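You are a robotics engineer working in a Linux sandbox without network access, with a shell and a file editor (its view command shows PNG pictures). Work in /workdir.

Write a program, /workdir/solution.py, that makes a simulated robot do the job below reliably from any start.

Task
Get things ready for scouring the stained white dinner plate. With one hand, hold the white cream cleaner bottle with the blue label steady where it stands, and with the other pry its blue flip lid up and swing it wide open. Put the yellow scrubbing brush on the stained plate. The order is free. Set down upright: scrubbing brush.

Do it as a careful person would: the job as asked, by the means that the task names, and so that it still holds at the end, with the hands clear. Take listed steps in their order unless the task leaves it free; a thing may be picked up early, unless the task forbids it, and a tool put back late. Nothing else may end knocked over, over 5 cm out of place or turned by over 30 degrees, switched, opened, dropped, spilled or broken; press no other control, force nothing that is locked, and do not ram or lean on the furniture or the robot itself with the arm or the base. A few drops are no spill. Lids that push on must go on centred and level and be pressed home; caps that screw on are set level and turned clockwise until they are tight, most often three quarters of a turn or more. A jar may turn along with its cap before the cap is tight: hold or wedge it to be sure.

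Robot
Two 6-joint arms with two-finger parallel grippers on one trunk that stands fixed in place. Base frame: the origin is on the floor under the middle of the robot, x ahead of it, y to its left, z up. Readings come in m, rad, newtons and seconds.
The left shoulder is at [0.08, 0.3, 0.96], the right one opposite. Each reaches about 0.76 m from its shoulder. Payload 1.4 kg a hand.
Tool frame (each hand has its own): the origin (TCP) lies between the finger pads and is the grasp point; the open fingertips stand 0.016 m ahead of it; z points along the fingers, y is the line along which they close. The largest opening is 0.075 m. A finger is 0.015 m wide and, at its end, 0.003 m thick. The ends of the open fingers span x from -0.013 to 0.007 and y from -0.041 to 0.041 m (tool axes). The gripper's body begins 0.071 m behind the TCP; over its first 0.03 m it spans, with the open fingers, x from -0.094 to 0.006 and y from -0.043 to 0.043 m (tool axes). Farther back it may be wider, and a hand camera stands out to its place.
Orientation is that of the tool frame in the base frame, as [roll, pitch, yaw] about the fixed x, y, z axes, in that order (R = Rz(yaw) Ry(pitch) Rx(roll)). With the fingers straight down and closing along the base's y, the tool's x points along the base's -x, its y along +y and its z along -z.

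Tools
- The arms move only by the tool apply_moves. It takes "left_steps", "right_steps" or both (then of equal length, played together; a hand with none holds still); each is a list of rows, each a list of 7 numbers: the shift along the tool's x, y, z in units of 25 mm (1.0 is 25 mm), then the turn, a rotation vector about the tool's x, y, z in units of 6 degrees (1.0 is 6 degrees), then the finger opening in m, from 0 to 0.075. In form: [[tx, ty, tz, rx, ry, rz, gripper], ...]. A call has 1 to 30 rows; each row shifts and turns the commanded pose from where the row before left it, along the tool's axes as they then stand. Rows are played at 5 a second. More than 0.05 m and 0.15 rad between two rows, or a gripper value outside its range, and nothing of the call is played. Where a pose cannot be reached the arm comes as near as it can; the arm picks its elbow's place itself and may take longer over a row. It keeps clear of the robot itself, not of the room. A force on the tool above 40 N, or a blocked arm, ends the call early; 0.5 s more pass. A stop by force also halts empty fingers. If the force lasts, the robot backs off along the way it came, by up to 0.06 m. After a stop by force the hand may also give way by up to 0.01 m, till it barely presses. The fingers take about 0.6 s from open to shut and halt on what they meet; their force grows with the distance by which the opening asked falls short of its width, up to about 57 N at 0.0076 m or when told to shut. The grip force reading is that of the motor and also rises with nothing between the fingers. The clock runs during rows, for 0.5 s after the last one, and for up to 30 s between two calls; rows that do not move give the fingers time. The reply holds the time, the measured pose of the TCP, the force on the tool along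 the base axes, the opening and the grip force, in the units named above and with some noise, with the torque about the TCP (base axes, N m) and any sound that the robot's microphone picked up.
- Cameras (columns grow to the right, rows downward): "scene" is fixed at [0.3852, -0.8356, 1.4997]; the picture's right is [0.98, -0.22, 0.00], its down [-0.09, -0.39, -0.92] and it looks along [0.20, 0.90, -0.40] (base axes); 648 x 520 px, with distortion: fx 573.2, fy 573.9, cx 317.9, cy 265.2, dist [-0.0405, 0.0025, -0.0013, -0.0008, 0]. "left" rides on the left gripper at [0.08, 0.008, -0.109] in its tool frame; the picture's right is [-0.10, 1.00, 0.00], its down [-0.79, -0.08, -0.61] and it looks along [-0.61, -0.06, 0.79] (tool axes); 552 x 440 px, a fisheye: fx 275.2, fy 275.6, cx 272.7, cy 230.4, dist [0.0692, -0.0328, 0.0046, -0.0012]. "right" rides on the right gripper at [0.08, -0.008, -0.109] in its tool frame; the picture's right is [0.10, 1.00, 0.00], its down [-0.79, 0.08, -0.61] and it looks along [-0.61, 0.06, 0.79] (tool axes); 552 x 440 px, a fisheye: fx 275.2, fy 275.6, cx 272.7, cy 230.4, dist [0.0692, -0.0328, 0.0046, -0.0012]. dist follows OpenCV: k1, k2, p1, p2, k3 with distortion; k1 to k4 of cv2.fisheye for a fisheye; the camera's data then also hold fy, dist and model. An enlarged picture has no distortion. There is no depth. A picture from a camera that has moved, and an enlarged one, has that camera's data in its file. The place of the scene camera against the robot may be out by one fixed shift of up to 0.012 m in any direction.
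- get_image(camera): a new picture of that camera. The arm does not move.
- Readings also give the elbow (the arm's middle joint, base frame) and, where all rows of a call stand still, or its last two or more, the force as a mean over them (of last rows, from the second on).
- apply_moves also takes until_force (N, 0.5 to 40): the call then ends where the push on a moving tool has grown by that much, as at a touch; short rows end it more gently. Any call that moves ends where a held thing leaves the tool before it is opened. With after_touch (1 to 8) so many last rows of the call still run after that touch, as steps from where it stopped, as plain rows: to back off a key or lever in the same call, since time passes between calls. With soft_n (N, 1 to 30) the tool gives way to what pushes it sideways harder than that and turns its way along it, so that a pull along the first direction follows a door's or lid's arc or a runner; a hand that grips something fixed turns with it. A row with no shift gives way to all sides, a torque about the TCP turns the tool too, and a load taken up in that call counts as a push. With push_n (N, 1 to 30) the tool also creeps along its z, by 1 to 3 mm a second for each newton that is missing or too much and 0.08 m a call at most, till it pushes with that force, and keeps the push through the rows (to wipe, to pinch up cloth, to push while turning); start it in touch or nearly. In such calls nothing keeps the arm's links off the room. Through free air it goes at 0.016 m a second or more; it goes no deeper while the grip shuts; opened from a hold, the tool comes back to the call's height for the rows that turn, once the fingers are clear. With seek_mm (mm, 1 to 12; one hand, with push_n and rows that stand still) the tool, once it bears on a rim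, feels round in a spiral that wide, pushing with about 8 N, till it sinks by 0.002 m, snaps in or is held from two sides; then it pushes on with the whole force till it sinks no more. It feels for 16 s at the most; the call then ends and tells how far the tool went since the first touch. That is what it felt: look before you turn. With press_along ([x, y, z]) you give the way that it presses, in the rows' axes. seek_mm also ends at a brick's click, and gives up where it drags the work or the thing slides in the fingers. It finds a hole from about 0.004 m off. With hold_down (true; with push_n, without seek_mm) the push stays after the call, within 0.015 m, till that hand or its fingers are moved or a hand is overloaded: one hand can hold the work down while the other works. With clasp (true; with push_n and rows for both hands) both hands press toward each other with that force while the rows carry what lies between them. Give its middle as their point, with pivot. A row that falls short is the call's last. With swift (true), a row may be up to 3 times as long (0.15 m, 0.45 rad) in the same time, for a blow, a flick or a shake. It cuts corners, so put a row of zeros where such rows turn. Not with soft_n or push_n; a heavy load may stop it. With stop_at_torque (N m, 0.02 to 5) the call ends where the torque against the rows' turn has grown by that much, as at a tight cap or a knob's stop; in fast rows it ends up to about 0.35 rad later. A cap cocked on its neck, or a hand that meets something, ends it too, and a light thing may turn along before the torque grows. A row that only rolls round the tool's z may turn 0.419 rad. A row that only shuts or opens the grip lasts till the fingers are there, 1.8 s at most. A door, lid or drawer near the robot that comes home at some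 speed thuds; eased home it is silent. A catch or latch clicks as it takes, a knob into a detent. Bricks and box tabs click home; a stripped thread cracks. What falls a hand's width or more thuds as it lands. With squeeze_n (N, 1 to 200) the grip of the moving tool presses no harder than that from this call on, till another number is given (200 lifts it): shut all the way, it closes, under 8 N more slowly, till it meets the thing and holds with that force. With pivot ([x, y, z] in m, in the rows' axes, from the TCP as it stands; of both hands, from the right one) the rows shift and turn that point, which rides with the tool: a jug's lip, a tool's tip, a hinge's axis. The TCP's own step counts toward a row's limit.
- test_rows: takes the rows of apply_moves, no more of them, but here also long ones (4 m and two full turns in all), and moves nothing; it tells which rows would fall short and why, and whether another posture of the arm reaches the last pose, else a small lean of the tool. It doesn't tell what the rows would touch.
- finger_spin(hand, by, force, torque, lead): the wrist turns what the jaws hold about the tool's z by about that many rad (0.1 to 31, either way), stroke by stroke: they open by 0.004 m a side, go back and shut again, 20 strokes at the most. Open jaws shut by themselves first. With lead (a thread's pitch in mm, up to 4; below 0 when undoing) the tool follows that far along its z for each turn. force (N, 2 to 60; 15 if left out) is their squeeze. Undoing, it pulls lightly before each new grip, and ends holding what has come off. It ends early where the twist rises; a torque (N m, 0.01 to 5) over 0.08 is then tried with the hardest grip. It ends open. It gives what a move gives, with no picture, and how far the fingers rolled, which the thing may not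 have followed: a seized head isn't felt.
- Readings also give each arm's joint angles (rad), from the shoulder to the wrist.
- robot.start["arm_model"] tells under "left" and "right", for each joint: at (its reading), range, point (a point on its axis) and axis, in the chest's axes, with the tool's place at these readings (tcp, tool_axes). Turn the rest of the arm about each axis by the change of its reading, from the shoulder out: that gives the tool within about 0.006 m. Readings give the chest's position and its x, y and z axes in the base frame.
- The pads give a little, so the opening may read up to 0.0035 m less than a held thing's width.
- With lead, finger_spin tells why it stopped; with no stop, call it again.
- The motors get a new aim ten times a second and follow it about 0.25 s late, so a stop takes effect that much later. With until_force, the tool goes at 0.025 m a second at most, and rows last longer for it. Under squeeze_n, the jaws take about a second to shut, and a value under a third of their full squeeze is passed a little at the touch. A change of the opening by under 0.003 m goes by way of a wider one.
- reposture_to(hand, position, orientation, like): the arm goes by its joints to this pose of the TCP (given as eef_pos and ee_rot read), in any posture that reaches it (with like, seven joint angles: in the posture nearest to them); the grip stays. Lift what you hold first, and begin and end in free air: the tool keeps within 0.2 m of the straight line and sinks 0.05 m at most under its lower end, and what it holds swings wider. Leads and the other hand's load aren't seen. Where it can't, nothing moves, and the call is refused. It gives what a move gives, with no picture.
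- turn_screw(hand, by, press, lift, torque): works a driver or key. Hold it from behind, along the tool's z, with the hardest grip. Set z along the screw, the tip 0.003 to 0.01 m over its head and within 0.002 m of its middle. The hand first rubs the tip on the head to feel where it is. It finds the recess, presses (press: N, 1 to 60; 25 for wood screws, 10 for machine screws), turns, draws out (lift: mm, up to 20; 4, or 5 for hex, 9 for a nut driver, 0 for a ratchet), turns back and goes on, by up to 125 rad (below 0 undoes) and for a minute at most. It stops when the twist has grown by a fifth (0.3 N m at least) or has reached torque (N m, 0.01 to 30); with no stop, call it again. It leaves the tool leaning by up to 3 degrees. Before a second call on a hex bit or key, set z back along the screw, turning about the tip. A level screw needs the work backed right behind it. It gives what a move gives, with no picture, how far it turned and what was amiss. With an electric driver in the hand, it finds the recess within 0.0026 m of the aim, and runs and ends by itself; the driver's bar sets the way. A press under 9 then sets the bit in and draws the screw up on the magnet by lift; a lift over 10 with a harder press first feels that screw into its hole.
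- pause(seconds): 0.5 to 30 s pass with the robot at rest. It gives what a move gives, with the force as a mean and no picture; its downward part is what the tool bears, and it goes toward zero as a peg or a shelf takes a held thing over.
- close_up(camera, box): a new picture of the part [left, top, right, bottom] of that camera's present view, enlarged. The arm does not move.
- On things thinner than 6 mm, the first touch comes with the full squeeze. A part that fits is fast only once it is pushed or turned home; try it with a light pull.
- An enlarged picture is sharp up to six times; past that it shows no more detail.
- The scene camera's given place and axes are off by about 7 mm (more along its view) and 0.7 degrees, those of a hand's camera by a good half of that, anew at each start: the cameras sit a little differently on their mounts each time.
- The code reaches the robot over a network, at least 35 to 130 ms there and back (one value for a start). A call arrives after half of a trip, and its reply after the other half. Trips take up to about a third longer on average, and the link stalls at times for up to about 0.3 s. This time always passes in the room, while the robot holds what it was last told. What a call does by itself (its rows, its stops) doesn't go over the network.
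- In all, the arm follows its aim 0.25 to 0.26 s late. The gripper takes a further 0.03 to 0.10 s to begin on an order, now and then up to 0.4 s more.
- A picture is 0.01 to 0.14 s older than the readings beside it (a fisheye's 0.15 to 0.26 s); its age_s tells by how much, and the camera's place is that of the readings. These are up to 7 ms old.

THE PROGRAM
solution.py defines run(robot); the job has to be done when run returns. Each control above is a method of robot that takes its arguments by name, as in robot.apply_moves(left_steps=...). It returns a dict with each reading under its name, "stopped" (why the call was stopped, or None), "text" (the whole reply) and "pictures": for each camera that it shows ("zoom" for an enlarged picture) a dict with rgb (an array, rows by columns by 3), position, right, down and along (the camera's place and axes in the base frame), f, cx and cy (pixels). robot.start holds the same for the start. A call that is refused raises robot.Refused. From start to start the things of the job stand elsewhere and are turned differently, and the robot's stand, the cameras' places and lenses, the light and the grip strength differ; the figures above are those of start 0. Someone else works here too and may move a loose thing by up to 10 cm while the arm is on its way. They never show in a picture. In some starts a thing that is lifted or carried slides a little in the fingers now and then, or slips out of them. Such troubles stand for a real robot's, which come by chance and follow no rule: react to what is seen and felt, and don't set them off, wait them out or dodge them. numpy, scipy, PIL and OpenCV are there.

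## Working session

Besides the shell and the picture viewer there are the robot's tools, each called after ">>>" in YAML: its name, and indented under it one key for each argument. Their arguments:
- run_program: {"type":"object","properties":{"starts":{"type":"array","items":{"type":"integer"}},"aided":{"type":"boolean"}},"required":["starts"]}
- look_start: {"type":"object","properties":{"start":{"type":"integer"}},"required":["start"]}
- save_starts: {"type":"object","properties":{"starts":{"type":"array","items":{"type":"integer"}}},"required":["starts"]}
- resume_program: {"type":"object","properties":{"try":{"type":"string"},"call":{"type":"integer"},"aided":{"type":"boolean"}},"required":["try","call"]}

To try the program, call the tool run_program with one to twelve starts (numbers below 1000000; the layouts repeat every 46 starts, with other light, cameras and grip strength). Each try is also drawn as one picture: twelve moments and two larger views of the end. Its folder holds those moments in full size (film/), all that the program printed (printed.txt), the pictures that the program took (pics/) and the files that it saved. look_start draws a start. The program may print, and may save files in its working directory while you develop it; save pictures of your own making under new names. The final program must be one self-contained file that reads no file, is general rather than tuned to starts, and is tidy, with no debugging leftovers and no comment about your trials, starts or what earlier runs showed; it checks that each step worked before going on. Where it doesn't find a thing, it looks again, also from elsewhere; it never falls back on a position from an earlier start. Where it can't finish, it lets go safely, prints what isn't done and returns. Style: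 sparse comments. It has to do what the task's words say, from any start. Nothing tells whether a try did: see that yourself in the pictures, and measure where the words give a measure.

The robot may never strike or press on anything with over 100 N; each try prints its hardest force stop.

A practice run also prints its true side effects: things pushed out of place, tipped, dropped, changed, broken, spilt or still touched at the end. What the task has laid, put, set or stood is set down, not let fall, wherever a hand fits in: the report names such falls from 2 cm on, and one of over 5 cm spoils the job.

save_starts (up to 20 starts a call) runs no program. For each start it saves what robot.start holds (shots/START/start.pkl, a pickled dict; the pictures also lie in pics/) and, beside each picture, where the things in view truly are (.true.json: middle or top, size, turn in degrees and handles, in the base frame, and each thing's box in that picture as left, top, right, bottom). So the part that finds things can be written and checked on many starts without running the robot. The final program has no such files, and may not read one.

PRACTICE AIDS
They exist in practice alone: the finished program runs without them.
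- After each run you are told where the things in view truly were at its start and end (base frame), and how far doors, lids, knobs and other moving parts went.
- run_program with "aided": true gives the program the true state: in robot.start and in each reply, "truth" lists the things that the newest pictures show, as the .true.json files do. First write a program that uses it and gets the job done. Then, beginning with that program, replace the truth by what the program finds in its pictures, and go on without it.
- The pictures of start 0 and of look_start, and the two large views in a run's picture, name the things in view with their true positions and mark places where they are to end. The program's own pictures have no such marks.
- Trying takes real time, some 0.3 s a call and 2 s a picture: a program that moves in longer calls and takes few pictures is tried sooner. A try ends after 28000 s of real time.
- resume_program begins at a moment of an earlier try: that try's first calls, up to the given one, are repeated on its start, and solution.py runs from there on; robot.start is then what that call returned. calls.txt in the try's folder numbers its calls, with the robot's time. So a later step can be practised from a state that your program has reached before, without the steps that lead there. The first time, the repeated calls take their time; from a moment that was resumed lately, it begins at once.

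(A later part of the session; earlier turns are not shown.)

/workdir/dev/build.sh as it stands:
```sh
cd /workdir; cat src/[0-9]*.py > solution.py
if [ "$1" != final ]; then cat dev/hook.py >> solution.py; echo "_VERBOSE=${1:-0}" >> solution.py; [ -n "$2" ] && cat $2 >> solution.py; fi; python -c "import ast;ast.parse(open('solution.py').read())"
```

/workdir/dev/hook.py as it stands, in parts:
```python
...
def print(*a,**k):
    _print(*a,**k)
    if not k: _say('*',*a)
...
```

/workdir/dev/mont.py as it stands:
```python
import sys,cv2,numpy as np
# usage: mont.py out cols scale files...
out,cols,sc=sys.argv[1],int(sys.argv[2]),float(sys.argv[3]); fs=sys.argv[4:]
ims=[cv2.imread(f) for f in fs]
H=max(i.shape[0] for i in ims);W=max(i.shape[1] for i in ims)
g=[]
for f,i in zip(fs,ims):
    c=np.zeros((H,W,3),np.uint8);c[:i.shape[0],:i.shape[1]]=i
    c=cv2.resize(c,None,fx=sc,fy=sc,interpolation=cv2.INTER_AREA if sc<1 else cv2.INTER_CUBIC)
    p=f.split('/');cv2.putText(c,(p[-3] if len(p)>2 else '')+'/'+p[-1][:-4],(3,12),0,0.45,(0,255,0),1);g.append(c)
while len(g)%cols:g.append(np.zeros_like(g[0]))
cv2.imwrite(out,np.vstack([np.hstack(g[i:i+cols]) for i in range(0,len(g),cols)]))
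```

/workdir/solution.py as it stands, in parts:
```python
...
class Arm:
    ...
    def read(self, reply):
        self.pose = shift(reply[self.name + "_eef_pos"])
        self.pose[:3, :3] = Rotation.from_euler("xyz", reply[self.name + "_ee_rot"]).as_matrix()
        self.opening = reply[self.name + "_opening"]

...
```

```bash
cd /workdir && rm -rf src_v6 && cp -r src src_v6 && bash dev/build.sh final && wc -l solution.py && awk 'length>120{print FILENAME": "FNR}' solution.py; grep -n "truth\|imwrite\|dbg\|pickle\| open(" solution.py; python - <<'EOF'
import ast,re
s=open('/workdir/solution.py').read();t=ast.parse(s)
names=[n.name for n in ast.walk(t) if isinstance(n,(ast.FunctionDef,ast.ClassDef))]
print('unused:',[n for n in names if len(re.findall(r'\b'+n+r'\b',s))<2 and n!='run'])
EOF
diff dev/final_v5.py solution.py | grep '^>' | cut -c3-; ls runs | sed 's/.*start//' | sort -n | uniq | awk '$1>=600' | tr '\n' ' '
```

```text
1227 solution.py
unused: []
def plan_centring(brush, plate, obstacles):
    """The slide that takes the brush nearer the plate's middle; the handle's near corner gives the longest reach."""
    end, roll, tilt = grid((0, 180), range(-24, 25, 12), (16, 18, 20, 25, 30, 37))
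    poses = shift(BRUSH.bar) @ spin(Z, end) @ shift([-0.052, 0, -0.004]) @ spin(X, roll) @ tool(0, tilt)
    grips = Grips(poses @ shift(-0.007 * Z), abs(tilt - 25) / 60 + (roll / 15) ** 2, 0.06)
    spots, extra = plate_spots(plate, range(-30, 31, 10))
    gain = norm(brush[:2] - plate[:2]) - norm(spots[:, :2] - plate[:2], axis=1)
    extra = 3 * extra + (wrap(spots[:, 5] - brush[5]) / 25) ** 2 + 100 * (gain < 0.01)
    ends, plans = np.stack([BRUSH.pose(spot) for spot in spots])[:, None] @ grips.poses, []
    for side in (1, -1):
        cost = pick_costs(side, brush, grips, obstacles) + strain(side, ends, 0.03, obstacles[side]) + extra[:, None]
        n, k = np.unravel_index(cost.argmin(), cost.shape)
        plans.append(Carry(cost[n, k], side, grips.poses[k], grips.opening, spots[n]))
    return min(plans, key=lambda plan: plan.cost)


    def slide(self, end):
        """Draws what the hand holds to a pose, making up for how far the arm trails, and then stops pulling."""
        for _ in range(4):
            self.move(shift((self.aim - self.pose)[:3, 3] * [0.9, 0.9, 0]) @ end, step=0.005, turn=2)
        self.move(shift((self.pose - end)[:3, 3] * [1, 1, 0]) @ end)

        if thing is BRUSH and (norm(x[3:5]) > 6 or self.off_centre(x) < 0.06):  # wholly or partly on the plate
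    def off_centre(self, brush):
        return norm(brush[:2] - self.known[PLATE][:2])

        return self.off_centre(brush) < 0.06 and norm(brush[3:5]) < 15 and BRUSH.upright(brush)

    def brush_short(self):
        return self.brush_placed() and self.off_centre(self.known[BRUSH]) > 0.015

    def grasp_brush(self, arm, plan, squeeze=200):
        arm.jaws(plan.opening)
        try:
            seen = self.approach(arm, BRUSH, plan.grip)
        except Trouble:
            quality, x = self.look(BRUSH, arm.camera, arm.pose)
            self.glimpses[BRUSH] = min(quality, BRUSH.sure), x
            raise
        if BRUSH.upright(self.known[BRUSH]):
            arm.exit = 0.02, 0.07
        arm.jaws(0, squeeze)
        if not 0.013 < arm.opening < plan.opening - 0.012:
            raise Trouble("the fingers missed the brush")
        return seen
        seen = self.grasp_brush(arm, plan)
    def centre_brush(self):
        """Slides the brush off the rim into the middle of a plate that was too far to carry it to."""
        brush = self.known[BRUSH]
        plan = plan_centring(brush, self.known[PLATE], {side: self.obstacles(side, BRUSH) for side in self.arms})
        if plan.cost > 25:
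            raise Trouble("the plate's middle is out of reach")
        arm = self.arms[plan.side]
        self.grasp_brush(arm, plan, 16)
        end = BRUSH.pose(plan.spot) @ inv(BRUSH.pose(brush)) @ arm.pose
        end[2, 3] = arm.pose[2, 3]
        arm.slide(end)
        arm.lower()
        self.known[BRUSH] = plan.spot

        arm.slide(frame(seen + goal - bottle) @ inv(frame(seen)) @ arm.pose)
                 (lambda: not self.brush_short(), self.centre_brush, 2),
```

>>> run_program:
  starts: [692,694,696,699,701,704,706,709,711,713,716,718]

```text
start 692: the program ran to its end; ended at 371 s after 246 calls; force stops 0; side effects: none; picture: runs/061_start692/film.png
truly, at the start (base frame, m): cream cleaner middle [0.592, 0.163, 1.003], turned 71.0 degrees; cream cleaner flip lid middle [0.592, 0.163, 1.11], turned to -0.0 degrees (shut 0.0, open 150.0); scrubbing brush middle [0.549, -0.143, 0.942], turned -46.0 degrees; dinner plate middle [0.823, -0.181, 0.912], turned -78.0 degrees; dishwasher start button middle [0.495, -0.21, 0.771], slid to -0.0 (shut 0.0, open 0.002); dishwasher power button middle [0.495, 0.13, 0.771], slid to -0.0 (shut 0.0, open 0.002); dishwasher program dial middle [0.486, 0.07, 0.777], turned to 0.0 degrees (shut 0.0, open 240.0); middle cupboard drawer middle [0.706, -0.536, 0.771], slid to 0.0 (shut 0.0, open 0.473)
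truly, at the end (base frame, m): cream cleaner middle [0.591, 0.164, 1.003], turned 72.0 degrees; cream cleaner flip lid middle [0.554, 0.177, 1.114], turned to 150.0 degrees (shut 0.0, open 150.0); scrubbing brush middle [0.821, -0.18, 0.948], turned -3.0 degrees; dinner plate middle [0.823, -0.181, 0.912], turned -78.0 degrees; dishwasher start button middle [0.495, -0.21, 0.771], slid to -0.0 (shut 0.0, open 0.002)
truly, parts that move: cream cleaner flip lid turns from 0 (shut) to 150 (open) degrees: -0 at the start, -0 to 150 on the way, 150 at the end; dishwasher start button slides from 0 (shut) to 2 (open) mm: -0 at the start, -0 to -0 on the way, -0 at the end; dishwasher power button slides from 0 (shut) to 2 (open) mm: -0 at the start, -0 to -0 on the way, -0 at the end; dishwasher program dial turns from 0 (shut) to 240 (open) degrees: 0 at the start, 0 to 0 on the way, 0 at the end; middle cupboard drawer slides from 0 (shut) to 473 (open) mm: 0 at the start, 0 to 0 on the way, 0 at the end
the right hand was stopped: stopped in row 1 (right hand): the held thing left the tool; the commanded pose is now the measured one
the right hand was stopped: stopped in row 2 (right hand): the held thing left the tool; the commanded pose is now the measured one

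start 694: the program ran to its end; ended at 369 s after 244 calls; force stops 0; side effects: none; picture: runs/061_start694/film.png
truly, at the start (base frame, m): cream cleaner middle [0.602, 0.1, 1.003], turned 18.0 degrees; cream cleaner flip lid middle [0.602, 0.1, 1.11], turned to -0.0 degrees (shut 0.0, open 150.0); scrubbing brush middle [0.507, -0.074, 0.942], turned 43.0 degrees; dinner plate middle [0.77, -0.271, 0.912], turned -90.0 degrees; dishwasher start button middle [0.395, -0.31, 0.771], slid to -0.0 (shut 0.0, open 0.002); dishwasher power button middle [0.395, 0.03, 0.771], slid to -0.0 (shut 0.0, open 0.002); dishwasher program dial middle [0.386, -0.03, 0.777], turned to 0.0 degrees (shut 0.0, open 240.0); dishwasher tablet middle [0.629, 0.603, 0.903], turned -126.0 degrees; washing-up liquid bottle middle [0.754, 0.444, 0.966], turned -135.0 degrees; striped dishcloth middle [0.714, 0.534, 0.922], its own corners [[0.71, 0.453, 0.913], [0.708, 0.455, 0.91], [0.713, 0.452, 0.924], [0.712, 0.452, 0.918]], 27% lying open; checked tea towel middle [0.749, 0.504, 0.903], its own corners [[0.77, 0.353, 0.899], [0.769, 0.355, 0.896], [0.771, 0.35, 0.926], [0.771, 0.348, 0.921]], 27% lying open; bottle cap middle [0.756, 0.444, 1.019], turned -135.0 degrees; pull nozzle middle [0.756, 0.444, 1.037], slid to -0.0 (shut 0.0, open 0.004); dishwasher tablet middle [0.655, 0.654, 0.904], turned -126.0 degrees; scouring sponge middle [0.792, 0.5, 0.922]; sink plug middle [0.792, 0.5, 0.948], turned -133.0 degrees
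truly, at the end (base frame, m): cream cleaner middle [0.595, 0.112, 1.003], turned 20.0 degrees; cream cleaner flip lid middle [0.581, 0.149, 1.114], turned to 150.0 degrees (shut 0.0, open 150.0); scrubbing brush middle [0.767, -0.274, 0.948], turned 2.0 degrees; dinner plate middle [0.77, -0.271, 0.912], turned -90.0 degrees; dishwasher start button middle [0.395, -0.31, 0.771], slid to -0.0 (shut 0.0, open 0.002)
truly, parts that move: cream cleaner flip lid turns from 0 (shut) to 150 (open) degrees: -0 at the start, -0 to 150 on the way, 150 at the end; dishwasher start button slides from 0 (shut) to 2 (open) mm: -0 at the start, -0 to -0 on the way, -0 at the end; dishwasher power button slides from 0 (shut) to 2 (open) mm: -0 at the start, -0 to -0 on the way, -0 at the end; dishwasher program dial turns from 0 (shut) to 240 (open) degrees: 0 at the start, 0 to 0 on the way, 0 at the end; pull nozzle slides from 0 (shut) to 4 (open) mm: -0 at the start, -0 to -0 on the way, -0 at the end; plug ring turns from 0 (shut) to 100 (open) degrees: -0 at the start, -0 to -0 on the way, -0 at the end

start 696: the program ran to its end; ended at 389 s after 263 calls; force stops 0; side effects: none; picture: runs/061_start696/film.png
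truly, at the start (base frame, m): cream cleaner middle [0.564, 0.151, 1.003], turned 169.0 degrees; cream cleaner flip lid middle [0.564, 0.151, 1.11], turned to -0.0 degrees (shut 0.0, open 150.0); scrubbing brush middle [0.467, 0.016, 0.942], turned -153.0 degrees; dinner plate middle [0.72, -0.085, 0.912], turned -90.0 degrees; dishwasher program dial middle [0.336, 0.32, 0.777], turned to 0.0 degrees (shut 0.0, open 240.0); dishwasher power button middle [0.345, 0.38, 0.771], slid to -0.0 (shut 0.0, open 0.002); dishwasher start button middle [0.345, 0.04, 0.771], slid to -0.0 (shut 0.0, open 0.002); teaspoon middle [0.6, -0.45, 0.907], turned -90.0 degrees; mug middle [0.6, -0.668, 0.947], turned -90.0 degrees
truly, at the end (base frame, m): cream cleaner middle [0.564, 0.147, 1.003], turned 168.0 degrees; cream cleaner flip lid middle [0.556, 0.109, 1.114], turned to 147.6 degrees (shut 0.0, open 150.0); scrubbing brush middle [0.716, -0.085, 0.948], turned -166.0 degrees; dinner plate middle [0.72, -0.085, 0.912], turned -90.0 degrees; dishwasher program dial middle [0.336, 0.32, 0.777], turned to 0.0 degrees (shut 0.0, open 240.0)
truly, parts that move: cream cleaner flip lid turns from 0 (shut) to 150 (open) degrees: -0 at the start, -0 to 147.6 on the way, 147.6 at the end; dishwasher program dial turns from 0 (shut) to 240 (open) degrees: 0 at the start, 0 to 0 on the way, 0 at the end; dishwasher power button slides from 0 (shut) to 2 (open) mm: -0 at the start, -0 to -0 on the way, -0 at the end; dishwasher start button slides from 0 (shut) to 2 (open) mm: -0 at the start, -0 to -0 on the way, -0 at the end; middle cupboard drawer slides from 0 (shut) to 473 (open) mm: 0 at the start, 0 to 0 on the way, 0 at the end
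the right hand was stopped: stopped in row 2 (right hand): the held thing left the tool; the commanded pose is now the measured one
the brush has been moved

start 699: the program ran to its end; ended at 271 s after 191 calls; force stops 0; side effects: none; picture: runs/061_start699/film.png
truly, at the start (base frame, m): cream cleaner middle [0.517, 0.169, 1.003], turned -75.0 degrees; cream cleaner flip lid middle [0.517, 0.169, 1.11], turned to -0.0 degrees (shut 0.0, open 150.0); scrubbing brush middle [0.402, -0.146, 0.942], turned 75.0 degrees; dinner plate middle [0.685, -0.246, 0.912], turned -103.0 degrees; dishwasher power button middle [0.345, 0.08, 0.771], slid to -0.0 (shut 0.0, open 0.002); dishwasher start button middle [0.345, -0.26, 0.771], slid to -0.0 (shut 0.0, open 0.002); dishwasher program dial middle [0.336, 0.02, 0.777], turned to 0.0 degrees (shut 0.0, open 240.0); middle cupboard drawer middle [0.556, -0.586, 0.771], slid to 0.0 (shut 0.0, open 0.473); bottle cap middle [0.706, 0.494, 1.019], turned -135.0 degrees; pull nozzle middle [0.706, 0.494, 1.037], slid to -0.0 (shut 0.0, open 0.004); washing-up liquid bottle middle [0.704, 0.494, 0.966], turned -135.0 degrees
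truly, at the end (base frame, m): cream cleaner middle [0.514, 0.17, 1.003], turned -78.0 degrees; cream cleaner flip lid middle [0.552, 0.178, 1.114], turned to 148.4 degrees (shut 0.0, open 150.0); scrubbing brush middle [0.684, -0.25, 0.948], turned 6.0 degrees; dinner plate middle [0.685, -0.246, 0.912], turned -102.0 degrees; dishwasher start button middle [0.345, -0.26, 0.771], slid to -0.0 (shut 0.0, open 0.002); dishwasher power button middle [0.345, 0.08, 0.771], slid to -0.0 (shut 0.0, open 0.002)
truly, parts that move: cream cleaner flip lid turns from 0 (shut) to 150 (open) degrees: -0 at the start, -0 to 148.4 on the way, 148.4 at the end; dishwasher power button slides from 0 (shut) to 2 (open) mm: -0 at the start, -0 to -0 on the way, -0 at the end; dishwasher start button slides from 0 (shut) to 2 (open) mm: -0 at the start, -0 to -0 on the way, -0 at the end; dishwasher program dial turns from 0 (shut) to 240 (open) degrees: 0 at the start, 0 to 0 on the way, 0 at the end; middle cupboard drawer slides from 0 (shut) to 473 (open) mm: 0 at the start, 0 to 0 on the way, 0 at the end; pull nozzle slides from 0 (shut) to 4 (open) mm: -0 at the start, -0 to -0 on the way, -0 at the end

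start 701: the program ran to its end; ended at 345 s after 232 calls; force stops 0; side effects: none; picture: runs/061_start701/film.png
truly, at the start (base frame, m): cream cleaner middle [0.43, 0.216, 1.003], turned 111.0 degrees; cream cleaner flip lid middle [0.43, 0.216, 1.11], turned to -0.0 degrees (shut 0.0, open 150.0); scrubbing brush middle [0.47, 0.047, 0.942], turned -178.0 degrees; dinner plate middle [0.74, -0.008, 0.912], turned -6.0 degrees; dishwasher power button middle [0.395, 0.23, 0.771], slid to -0.0 (shut 0.0, open 0.002); dishwasher start button middle [0.395, -0.11, 0.771], slid to -0.0 (shut 0.0, open 0.002); dishwasher program dial middle [0.386, 0.17, 0.777], turned to 0.0 degrees (shut 0.0, open 240.0); middle cupboard drawer middle [0.606, -0.436, 0.771], slid to 0.0 (shut 0.0, open 0.473)
truly, at the end (base frame, m): cream cleaner middle [0.429, 0.214, 1.003], turned 111.0 degrees; cream cleaner flip lid middle [0.392, 0.2, 1.114], turned to 150.0 degrees (shut 0.0, open 150.0); scrubbing brush middle [0.743, -0.006, 0.948], turned -158.0 degrees; dinner plate middle [0.741, -0.007, 0.912], turned -6.0 degrees; dishwasher program dial middle [0.386, 0.17, 0.777], turned to 0.0 degrees (shut 0.0, open 240.0); dishwasher start button middle [0.395, -0.11, 0.771], slid to -0.0 (shut 0.0, open 0.002)
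truly, parts that move: cream cleaner flip lid turns from 0 (shut) to 150 (open) degrees: -0 at the start, -0 to 150 on the way, 150 at the end; dishwasher power button slides from 0 (shut) to 2 (open) mm: -0 at the start, -0 to -0 on the way, -0 at the end; dishwasher start button slides from 0 (shut) to 2 (open) mm: -0 at the start, -0 to -0 on the way, -0 at the end; dishwasher program dial turns from 0 (shut) to 240 (open) degrees: 0 at the start, 0 to 0 on the way, 0 at the end; middle cupboard drawer slides from 0 (shut) to 473 (open) mm: 0 at the start, 0 to 0 on the way, 0 at the end

start 704: the program ran to its end; ended at 289 s after 200 calls; force stops 0; side effects: none; picture: runs/061_start704/film.png
truly, at the start (base frame, m): cream cleaner middle [0.588, 0.196, 1.003], turned -145.0 degrees; cream cleaner flip lid middle [0.588, 0.196, 1.11], turned to -0.0 degrees (shut 0.0, open 150.0); scrubbing brush middle [0.514, -0.113, 0.942], turned 85.0 degrees; dinner plate middle [0.785, -0.166, 0.912], turned 94.0 degrees; dishwasher start button middle [0.495, -0.21, 0.771], slid to -0.0 (shut 0.0, open 0.002); dishwasher power button middle [0.495, 0.13, 0.771], slid to -0.0 (shut 0.0, open 0.002); dishwasher program dial middle [0.486, 0.07, 0.777], turned to 0.0 degrees (shut 0.0, open 240.0); middle cupboard drawer middle [0.706, -0.536, 0.771], slid to 0.0 (shut 0.0, open 0.473)
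truly, at the end (base frame, m): cream cleaner middle [0.589, 0.195, 1.003], turned -145.0 degrees; cream cleaner flip lid middle [0.611, 0.164, 1.116], turned to 142.9 degrees (shut 0.0, open 150.0); scrubbing brush middle [0.782, -0.164, 0.948], turned 10.0 degrees; dinner plate middle [0.785, -0.166, 0.912], turned 94.0 degrees; dishwasher start button middle [0.495, -0.21, 0.771], slid to -0.0 (shut 0.0, open 0.002)
truly, parts that move: cream cleaner flip lid turns from 0 (shut) to 150 (open) degrees: -0 at the start, -0 to 142.9 on the way, 142.9 at the end; dishwasher start button slides from 0 (shut) to 2 (open) mm: -0 at the start, -0 to -0 on the way, -0 at the end; dishwasher power button slides from 0 (shut) to 2 (open) mm: -0 at the start, -0 to -0 on the way, -0 at the end; dishwasher program dial turns from 0 (shut) to 240 (open) degrees: 0 at the start, 0 to 0 on the way, 0 at the end; middle cupboard drawer slides from 0 (shut) to 473 (open) mm: 0 at the start, 0 to 0 on the way, 0 at the end

start 706: the program ran to its end; ended at 378 s after 257 calls; force stops 0; side effects: none; picture: runs/061_start706/film.png
truly, at the start (base frame, m): cream cleaner middle [0.474, 0.073, 1.003], turned 137.0 degrees; cream cleaner flip lid middle [0.474, 0.073, 1.11], turned to -0.0 degrees (shut 0.0, open 150.0); scrubbing brush middle [0.555, -0.127, 0.942], turned -66.0 degrees; dinner plate middle [0.771, -0.12, 0.912], turned -90.0 degrees; dishwasher power button middle [0.445, 0.28, 0.771], slid to -0.0 (shut 0.0, open 0.002); dishwasher program dial middle [0.436, 0.22, 0.777], turned to 0.0 degrees (shut 0.0, open 240.0); dishwasher start button middle [0.445, -0.06, 0.771], slid to -0.0 (shut 0.0, open 0.002); middle cupboard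 drawer middle [0.656, -0.386, 0.771], slid to 0.0 (shut 0.0, open 0.473)
truly, at the end (base frame, m): cream cleaner middle [0.475, 0.071, 1.003], turned 136.0 degrees; cream cleaner flip lid middle [0.448, 0.043, 1.116], turned to 141.9 degrees (shut 0.0, open 150.0); scrubbing brush middle [0.766, -0.117, 0.948], turned -167.0 degrees; dinner plate middle [0.771, -0.12, 0.912], turned -90.0 degrees; dishwasher program dial middle [0.436, 0.22, 0.777], turned to 0.0 degrees (shut 0.0, open 240.0); dishwasher power button middle [0.445, 0.28, 0.771], slid to -0.0 (shut 0.0, open 0.002)
truly, parts that move: cream cleaner flip lid turns from 0 (shut) to 150 (open) degrees: -0 at the start, -0 to 141.9 on the way, 141.9 at the end; dishwasher power button slides from 0 (shut) to 2 (open) mm: -0 at the start, -0 to -0 on the way, -0 at the end; dishwasher program dial turns from 0 (shut) to 240 (open) degrees: 0 at the start, 0 to 0 on the way, 0 at the end; dishwasher start button slides from 0 (shut) to 2 (open) mm: -0 at the start, -0 to -0 on the way, -0 at the end; middle cupboard drawer slides from 0 (shut) to 473 (open) mm: 0 at the start, 0 to 0 on the way, 0 at the end
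the right hand does not see the brush where it was

start 709: the program ran to its end; ended at 300 s after 201 calls; force stops 0; side effects: none; picture: runs/061_start709/film.png
truly, at the start (base frame, m): cream cleaner middle [0.407, 0.122, 1.003], turned 13.0 degrees; cream cleaner flip lid middle [0.407, 0.122, 1.11], turned to -0.0 degrees (shut 0.0, open 150.0); scrubbing brush middle [0.527, -0.021, 0.942], turned -173.0 degrees; dinner plate middle [0.77, -0.162, 0.912], turned -90.0 degrees; dishwasher power button middle [0.395, 0.18, 0.771], slid to -0.0 (shut 0.0, open 0.002); dishwasher start button middle [0.395, -0.16, 0.771], slid to -0.0 (shut 0.0, open 0.002); dishwasher program dial middle [0.386, 0.12, 0.777], turned to 0.0 degrees (shut 0.0, open 240.0); middle cupboard drawer middle [0.606, -0.486, 0.771], slid to 0.0 (shut 0.0, open 0.473)
truly, at the end (base frame, m): cream cleaner middle [0.405, 0.124, 1.003], turned 12.0 degrees; cream cleaner flip lid middle [0.397, 0.163, 1.114], turned to 150.0 degrees (shut 0.0, open 150.0); scrubbing brush middle [0.763, -0.164, 0.948], turned -177.0 degrees; dinner plate middle [0.768, -0.162, 0.912], turned -90.0 degrees; dishwasher start button middle [0.395, -0.16, 0.771], slid to -0.0 (shut 0.0, open 0.002); dishwasher program dial middle [0.386, 0.12, 0.777], turned to 0.0 degrees (shut 0.0, open 240.0)
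truly, parts that move: cream cleaner flip lid turns from 0 (shut) to 150 (open) degrees: -0 at the start, -0 to 150 on the way, 150 at the end; dishwasher power button slides from 0 (shut) to 2 (open) mm: -0 at the start, -0 to -0 on the way, -0 at the end; dishwasher start button slides from 0 (shut) to 2 (open) mm: -0 at the start, -0 to -0 on the way, -0 at the end; dishwasher program dial turns from 0 (shut) to 240 (open) degrees: 0 at the start, 0 to 0 on the way, 0 at the end; middle cupboard drawer slides from 0 (shut) to 473 (open) mm: 0 at the start, 0 to 0 on the way, 0 at the end
the brush has been moved

start 711: the program ran to its end; ended at 364 s after 242 calls; force stops 0; side effects: none; picture: runs/061_start711/film.png
truly, at the start (base frame, m): cream cleaner middle [0.559, 0.11, 1.003], turned 151.0 degrees; cream cleaner flip lid middle [0.559, 0.11, 1.11], turned to -0.0 degrees (shut 0.0, open 150.0); scrubbing brush middle [0.547, -0.146, 0.942], turned -144.0 degrees; dinner plate middle [0.818, -0.125, 0.912], turned 92.0 degrees; dishwasher start button middle [0.495, -0.21, 0.771], slid to -0.0 (shut 0.0, open 0.002); dishwasher power button middle [0.495, 0.13, 0.771], slid to -0.0 (shut 0.0, open 0.002); dishwasher program dial middle [0.486, 0.07, 0.777], turned to 0.0 degrees (shut 0.0, open 240.0); middle cupboard drawer middle [0.706, -0.536, 0.771], slid to 0.0 (shut 0.0, open 0.473)
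truly, at the end (base frame, m): cream cleaner middle [0.559, 0.107, 1.003], turned 151.0 degrees; cream cleaner flip lid middle [0.54, 0.073, 1.114], turned to 150.0 degrees (shut 0.0, open 150.0); scrubbing brush middle [0.814, -0.128, 0.948], turned -154.0 degrees; dinner plate middle [0.818, -0.125, 0.912], turned 92.0 degrees
truly, parts that move: cream cleaner flip lid turns from 0 (shut) to 150 (open) degrees: -0 at the start, -0 to 150 on the way, 150 at the end; dishwasher start button slides from 0 (shut) to 2 (open) mm: -0 at the start, -0 to -0 on the way, -0 at the end; dishwasher power button slides from 0 (shut) to 2 (open) mm: -0 at the start, -0 to -0 on the way, -0 at the end; dishwasher program dial turns from 0 (shut) to 240 (open) degrees: 0 at the start, 0 to 0 on the way, 0 at the end; middle cupboard drawer slides from 0 (shut) to 473 (open) mm: 0 at the start, 0 to 0 on the way, 0 at the end

start 713: the program ran to its end; ended at 378 s after 264 calls; force stops 0; side effects: none; picture: runs/061_start713/film.png
truly, at the start (base frame, m): cream cleaner middle [0.534, 0.281, 1.003], turned -112.0 degrees; cream cleaner flip lid middle [0.534, 0.281, 1.11], turned to -0.0 degrees (shut 0.0, open 150.0); scrubbing brush middle [0.503, 0.029, 0.942], turned -25.0 degrees; dinner plate middle [0.77, -0.09, 0.912], turned -90.0 degrees; dishwasher power button middle [0.395, 0.23, 0.771], slid to -0.0 (shut 0.0, open 0.002); dishwasher program dial middle [0.386, 0.17, 0.777], turned to 0.0 degrees (shut 0.0, open 240.0); dishwasher start button middle [0.395, -0.11, 0.771], slid to -0.0 (shut 0.0, open 0.002); middle cupboard drawer middle [0.606, -0.436, 0.771], slid to 0.0 (shut 0.0, open 0.473)
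truly, at the end (base frame, m): cream cleaner middle [0.535, 0.282, 1.003], turned -117.0 degrees; cream cleaner flip lid middle [0.569, 0.265, 1.117], turned to 140.9 degrees (shut 0.0, open 150.0); scrubbing brush middle [0.771, -0.084, 0.948], turned 19.0 degrees; dinner plate middle [0.77, -0.09, 0.912], turned -90.0 degrees; dishwasher power button middle [0.395, 0.23, 0.771], slid to -0.0 (shut 0.0, open 0.002); dishwasher program dial middle [0.386, 0.17, 0.777], turned to 0.0 degrees (shut 0.0, open 240.0)
truly, parts that move: cream cleaner flip lid turns from 0 (shut) to 150 (open) degrees: -0 at the start, -0 to 140.9 on the way, 140.9 at the end; dishwasher power button slides from 0 (shut) to 2 (open) mm: -0 at the start, -0 to -0 on the way, -0 at the end; dishwasher program dial turns from 0 (shut) to 240 (open) degrees: 0 at the start, 0 to 0 on the way, 0 at the end; dishwasher start button slides from 0 (shut) to 2 (open) mm: -0 at the start, -0 to -0 on the way, -0 at the end; middle cupboard drawer slides from 0 (shut) to 473 (open) mm: 0 at the start, 0 to 0 on the way, 0 at the end; pull nozzle slides from 0 (shut) to 4 (open) mm: -0 at the start, -0 to -0 on the way, -0 at the end

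start 716: the program ran to its end; ended at 573 s after 391 calls; force stops 0; side effects: none; picture: runs/061_start716/film.png
truly, at the start (base frame, m): cream cleaner middle [0.584, 0.143, 1.003], turned 49.0 degrees; cream cleaner flip lid middle [0.584, 0.143, 1.11], turned to -0.0 degrees (shut 0.0, open 150.0); scrubbing brush middle [0.553, -0.143, 0.942], turned 103.0 degrees; dinner plate middle [0.82, -0.179, 0.912], turned -90.0 degrees; dishwasher start button middle [0.445, -0.26, 0.771], slid to -0.0 (shut 0.0, open 0.002); dishwasher power button middle [0.445, 0.08, 0.771], slid to -0.0 (shut 0.0, open 0.002); dishwasher program dial middle [0.436, 0.02, 0.777], turned to 0.0 degrees (shut 0.0, open 240.0)
truly, at the end (base frame, m): cream cleaner middle [0.584, 0.144, 1.003], turned 50.0 degrees; cream cleaner flip lid middle [0.554, 0.17, 1.114], turned to 150.0 degrees (shut 0.0, open 150.0); scrubbing brush middle [0.816, -0.176, 0.948], turned 9.0 degrees; dinner plate middle [0.82, -0.179, 0.912], turned -90.0 degrees; dishwasher start button middle [0.445, -0.26, 0.771], slid to -0.0 (shut 0.0, open 0.002)
truly, parts that move: cream cleaner flip lid turns from 0 (shut) to 150 (open) degrees: -0 at the start, -0 to 150 on the way, 150 at the end; dishwasher start button slides from 0 (shut) to 2 (open) mm: -0 at the start, -0 to -0 on the way, -0 at the end; dishwasher power button slides from 0 (shut) to 2 (open) mm: -0 at the start, -0 to -0 on the way, -0 at the end; dishwasher program dial turns from 0 (shut) to 240 (open) degrees: 0 at the start, 0 to 0 on the way, 0 at the end; middle cupboard drawer slides from 0 (shut) to 473 (open) mm: 0 at the start, 0 to 0 on the way, 0 at the end; pull nozzle slides from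 0 (shut) to 4 (open) mm: -0 at the start, -0 to -0 on the way, -0 at the end
the right hand does not see the brush where it was
the right hand was stopped: stopped in row 1 (right hand): the held thing left the tool; the commanded pose is now the measured one
the left hand was stopped: stopped in row 2 (left hand): the held thing left the tool; the commanded pose is now the measured one

start 718: the program ran to its end; ended at 317 s after 219 calls; force stops 0; side effects: none; picture: runs/061_start718/film.png
truly, at the start (base frame, m): cream cleaner middle [0.527, 0.098, 1.003], turned -103.0 degrees; cream cleaner flip lid middle [0.527, 0.098, 1.11], turned to -0.0 degrees (shut 0.0, open 150.0); scrubbing brush middle [0.578, -0.107, 0.942], turned 13.0 degrees; dinner plate middle [0.82, -0.154, 0.912], turned -90.0 degrees; dishwasher start button middle [0.445, -0.26, 0.771], slid to -0.0 (shut 0.0, open 0.002); dishwasher power button middle [0.445, 0.08, 0.771], slid to -0.0 (shut 0.0, open 0.002); dishwasher program dial middle [0.436, 0.02, 0.777], turned to 0.0 degrees (shut 0.0, open 240.0)
truly, at the end (base frame, m): cream cleaner middle [0.527, 0.099, 1.003], turned -103.0 degrees; cream cleaner flip lid middle [0.565, 0.09, 1.115], turned to 146.3 degrees (shut 0.0, open 150.0); scrubbing brush middle [0.819, -0.15, 0.948], turned -4.0 degrees; dinner plate middle [0.82, -0.154, 0.912], turned -90.0 degrees; dishwasher start button middle [0.445, -0.26, 0.771], slid to -0.0 (shut 0.0, open 0.002)
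truly, parts that move: cream cleaner flip lid turns from 0 (shut) to 150 (open) degrees: -0 at the start, -0 to 146.3 on the way, 146.3 at the end; dishwasher start button slides from 0 (shut) to 2 (open) mm: -0 at the start, -0 to -0 on the way, -0 at the end; dishwasher power button slides from 0 (shut) to 2 (open) mm: -0 at the start, -0 to -0 on the way, -0 at the end; dishwasher program dial turns from 0 (shut) to 240 (open) degrees: 0 at the start, 0 to 0 on the way, 0 at the end
```

```bash
cd /workdir && python dev/mont.py dev/m.png 4 0.55 $(for d in runs/061_*; do ls $d/film/11_*.png; done)
```

```text
(no output)
```

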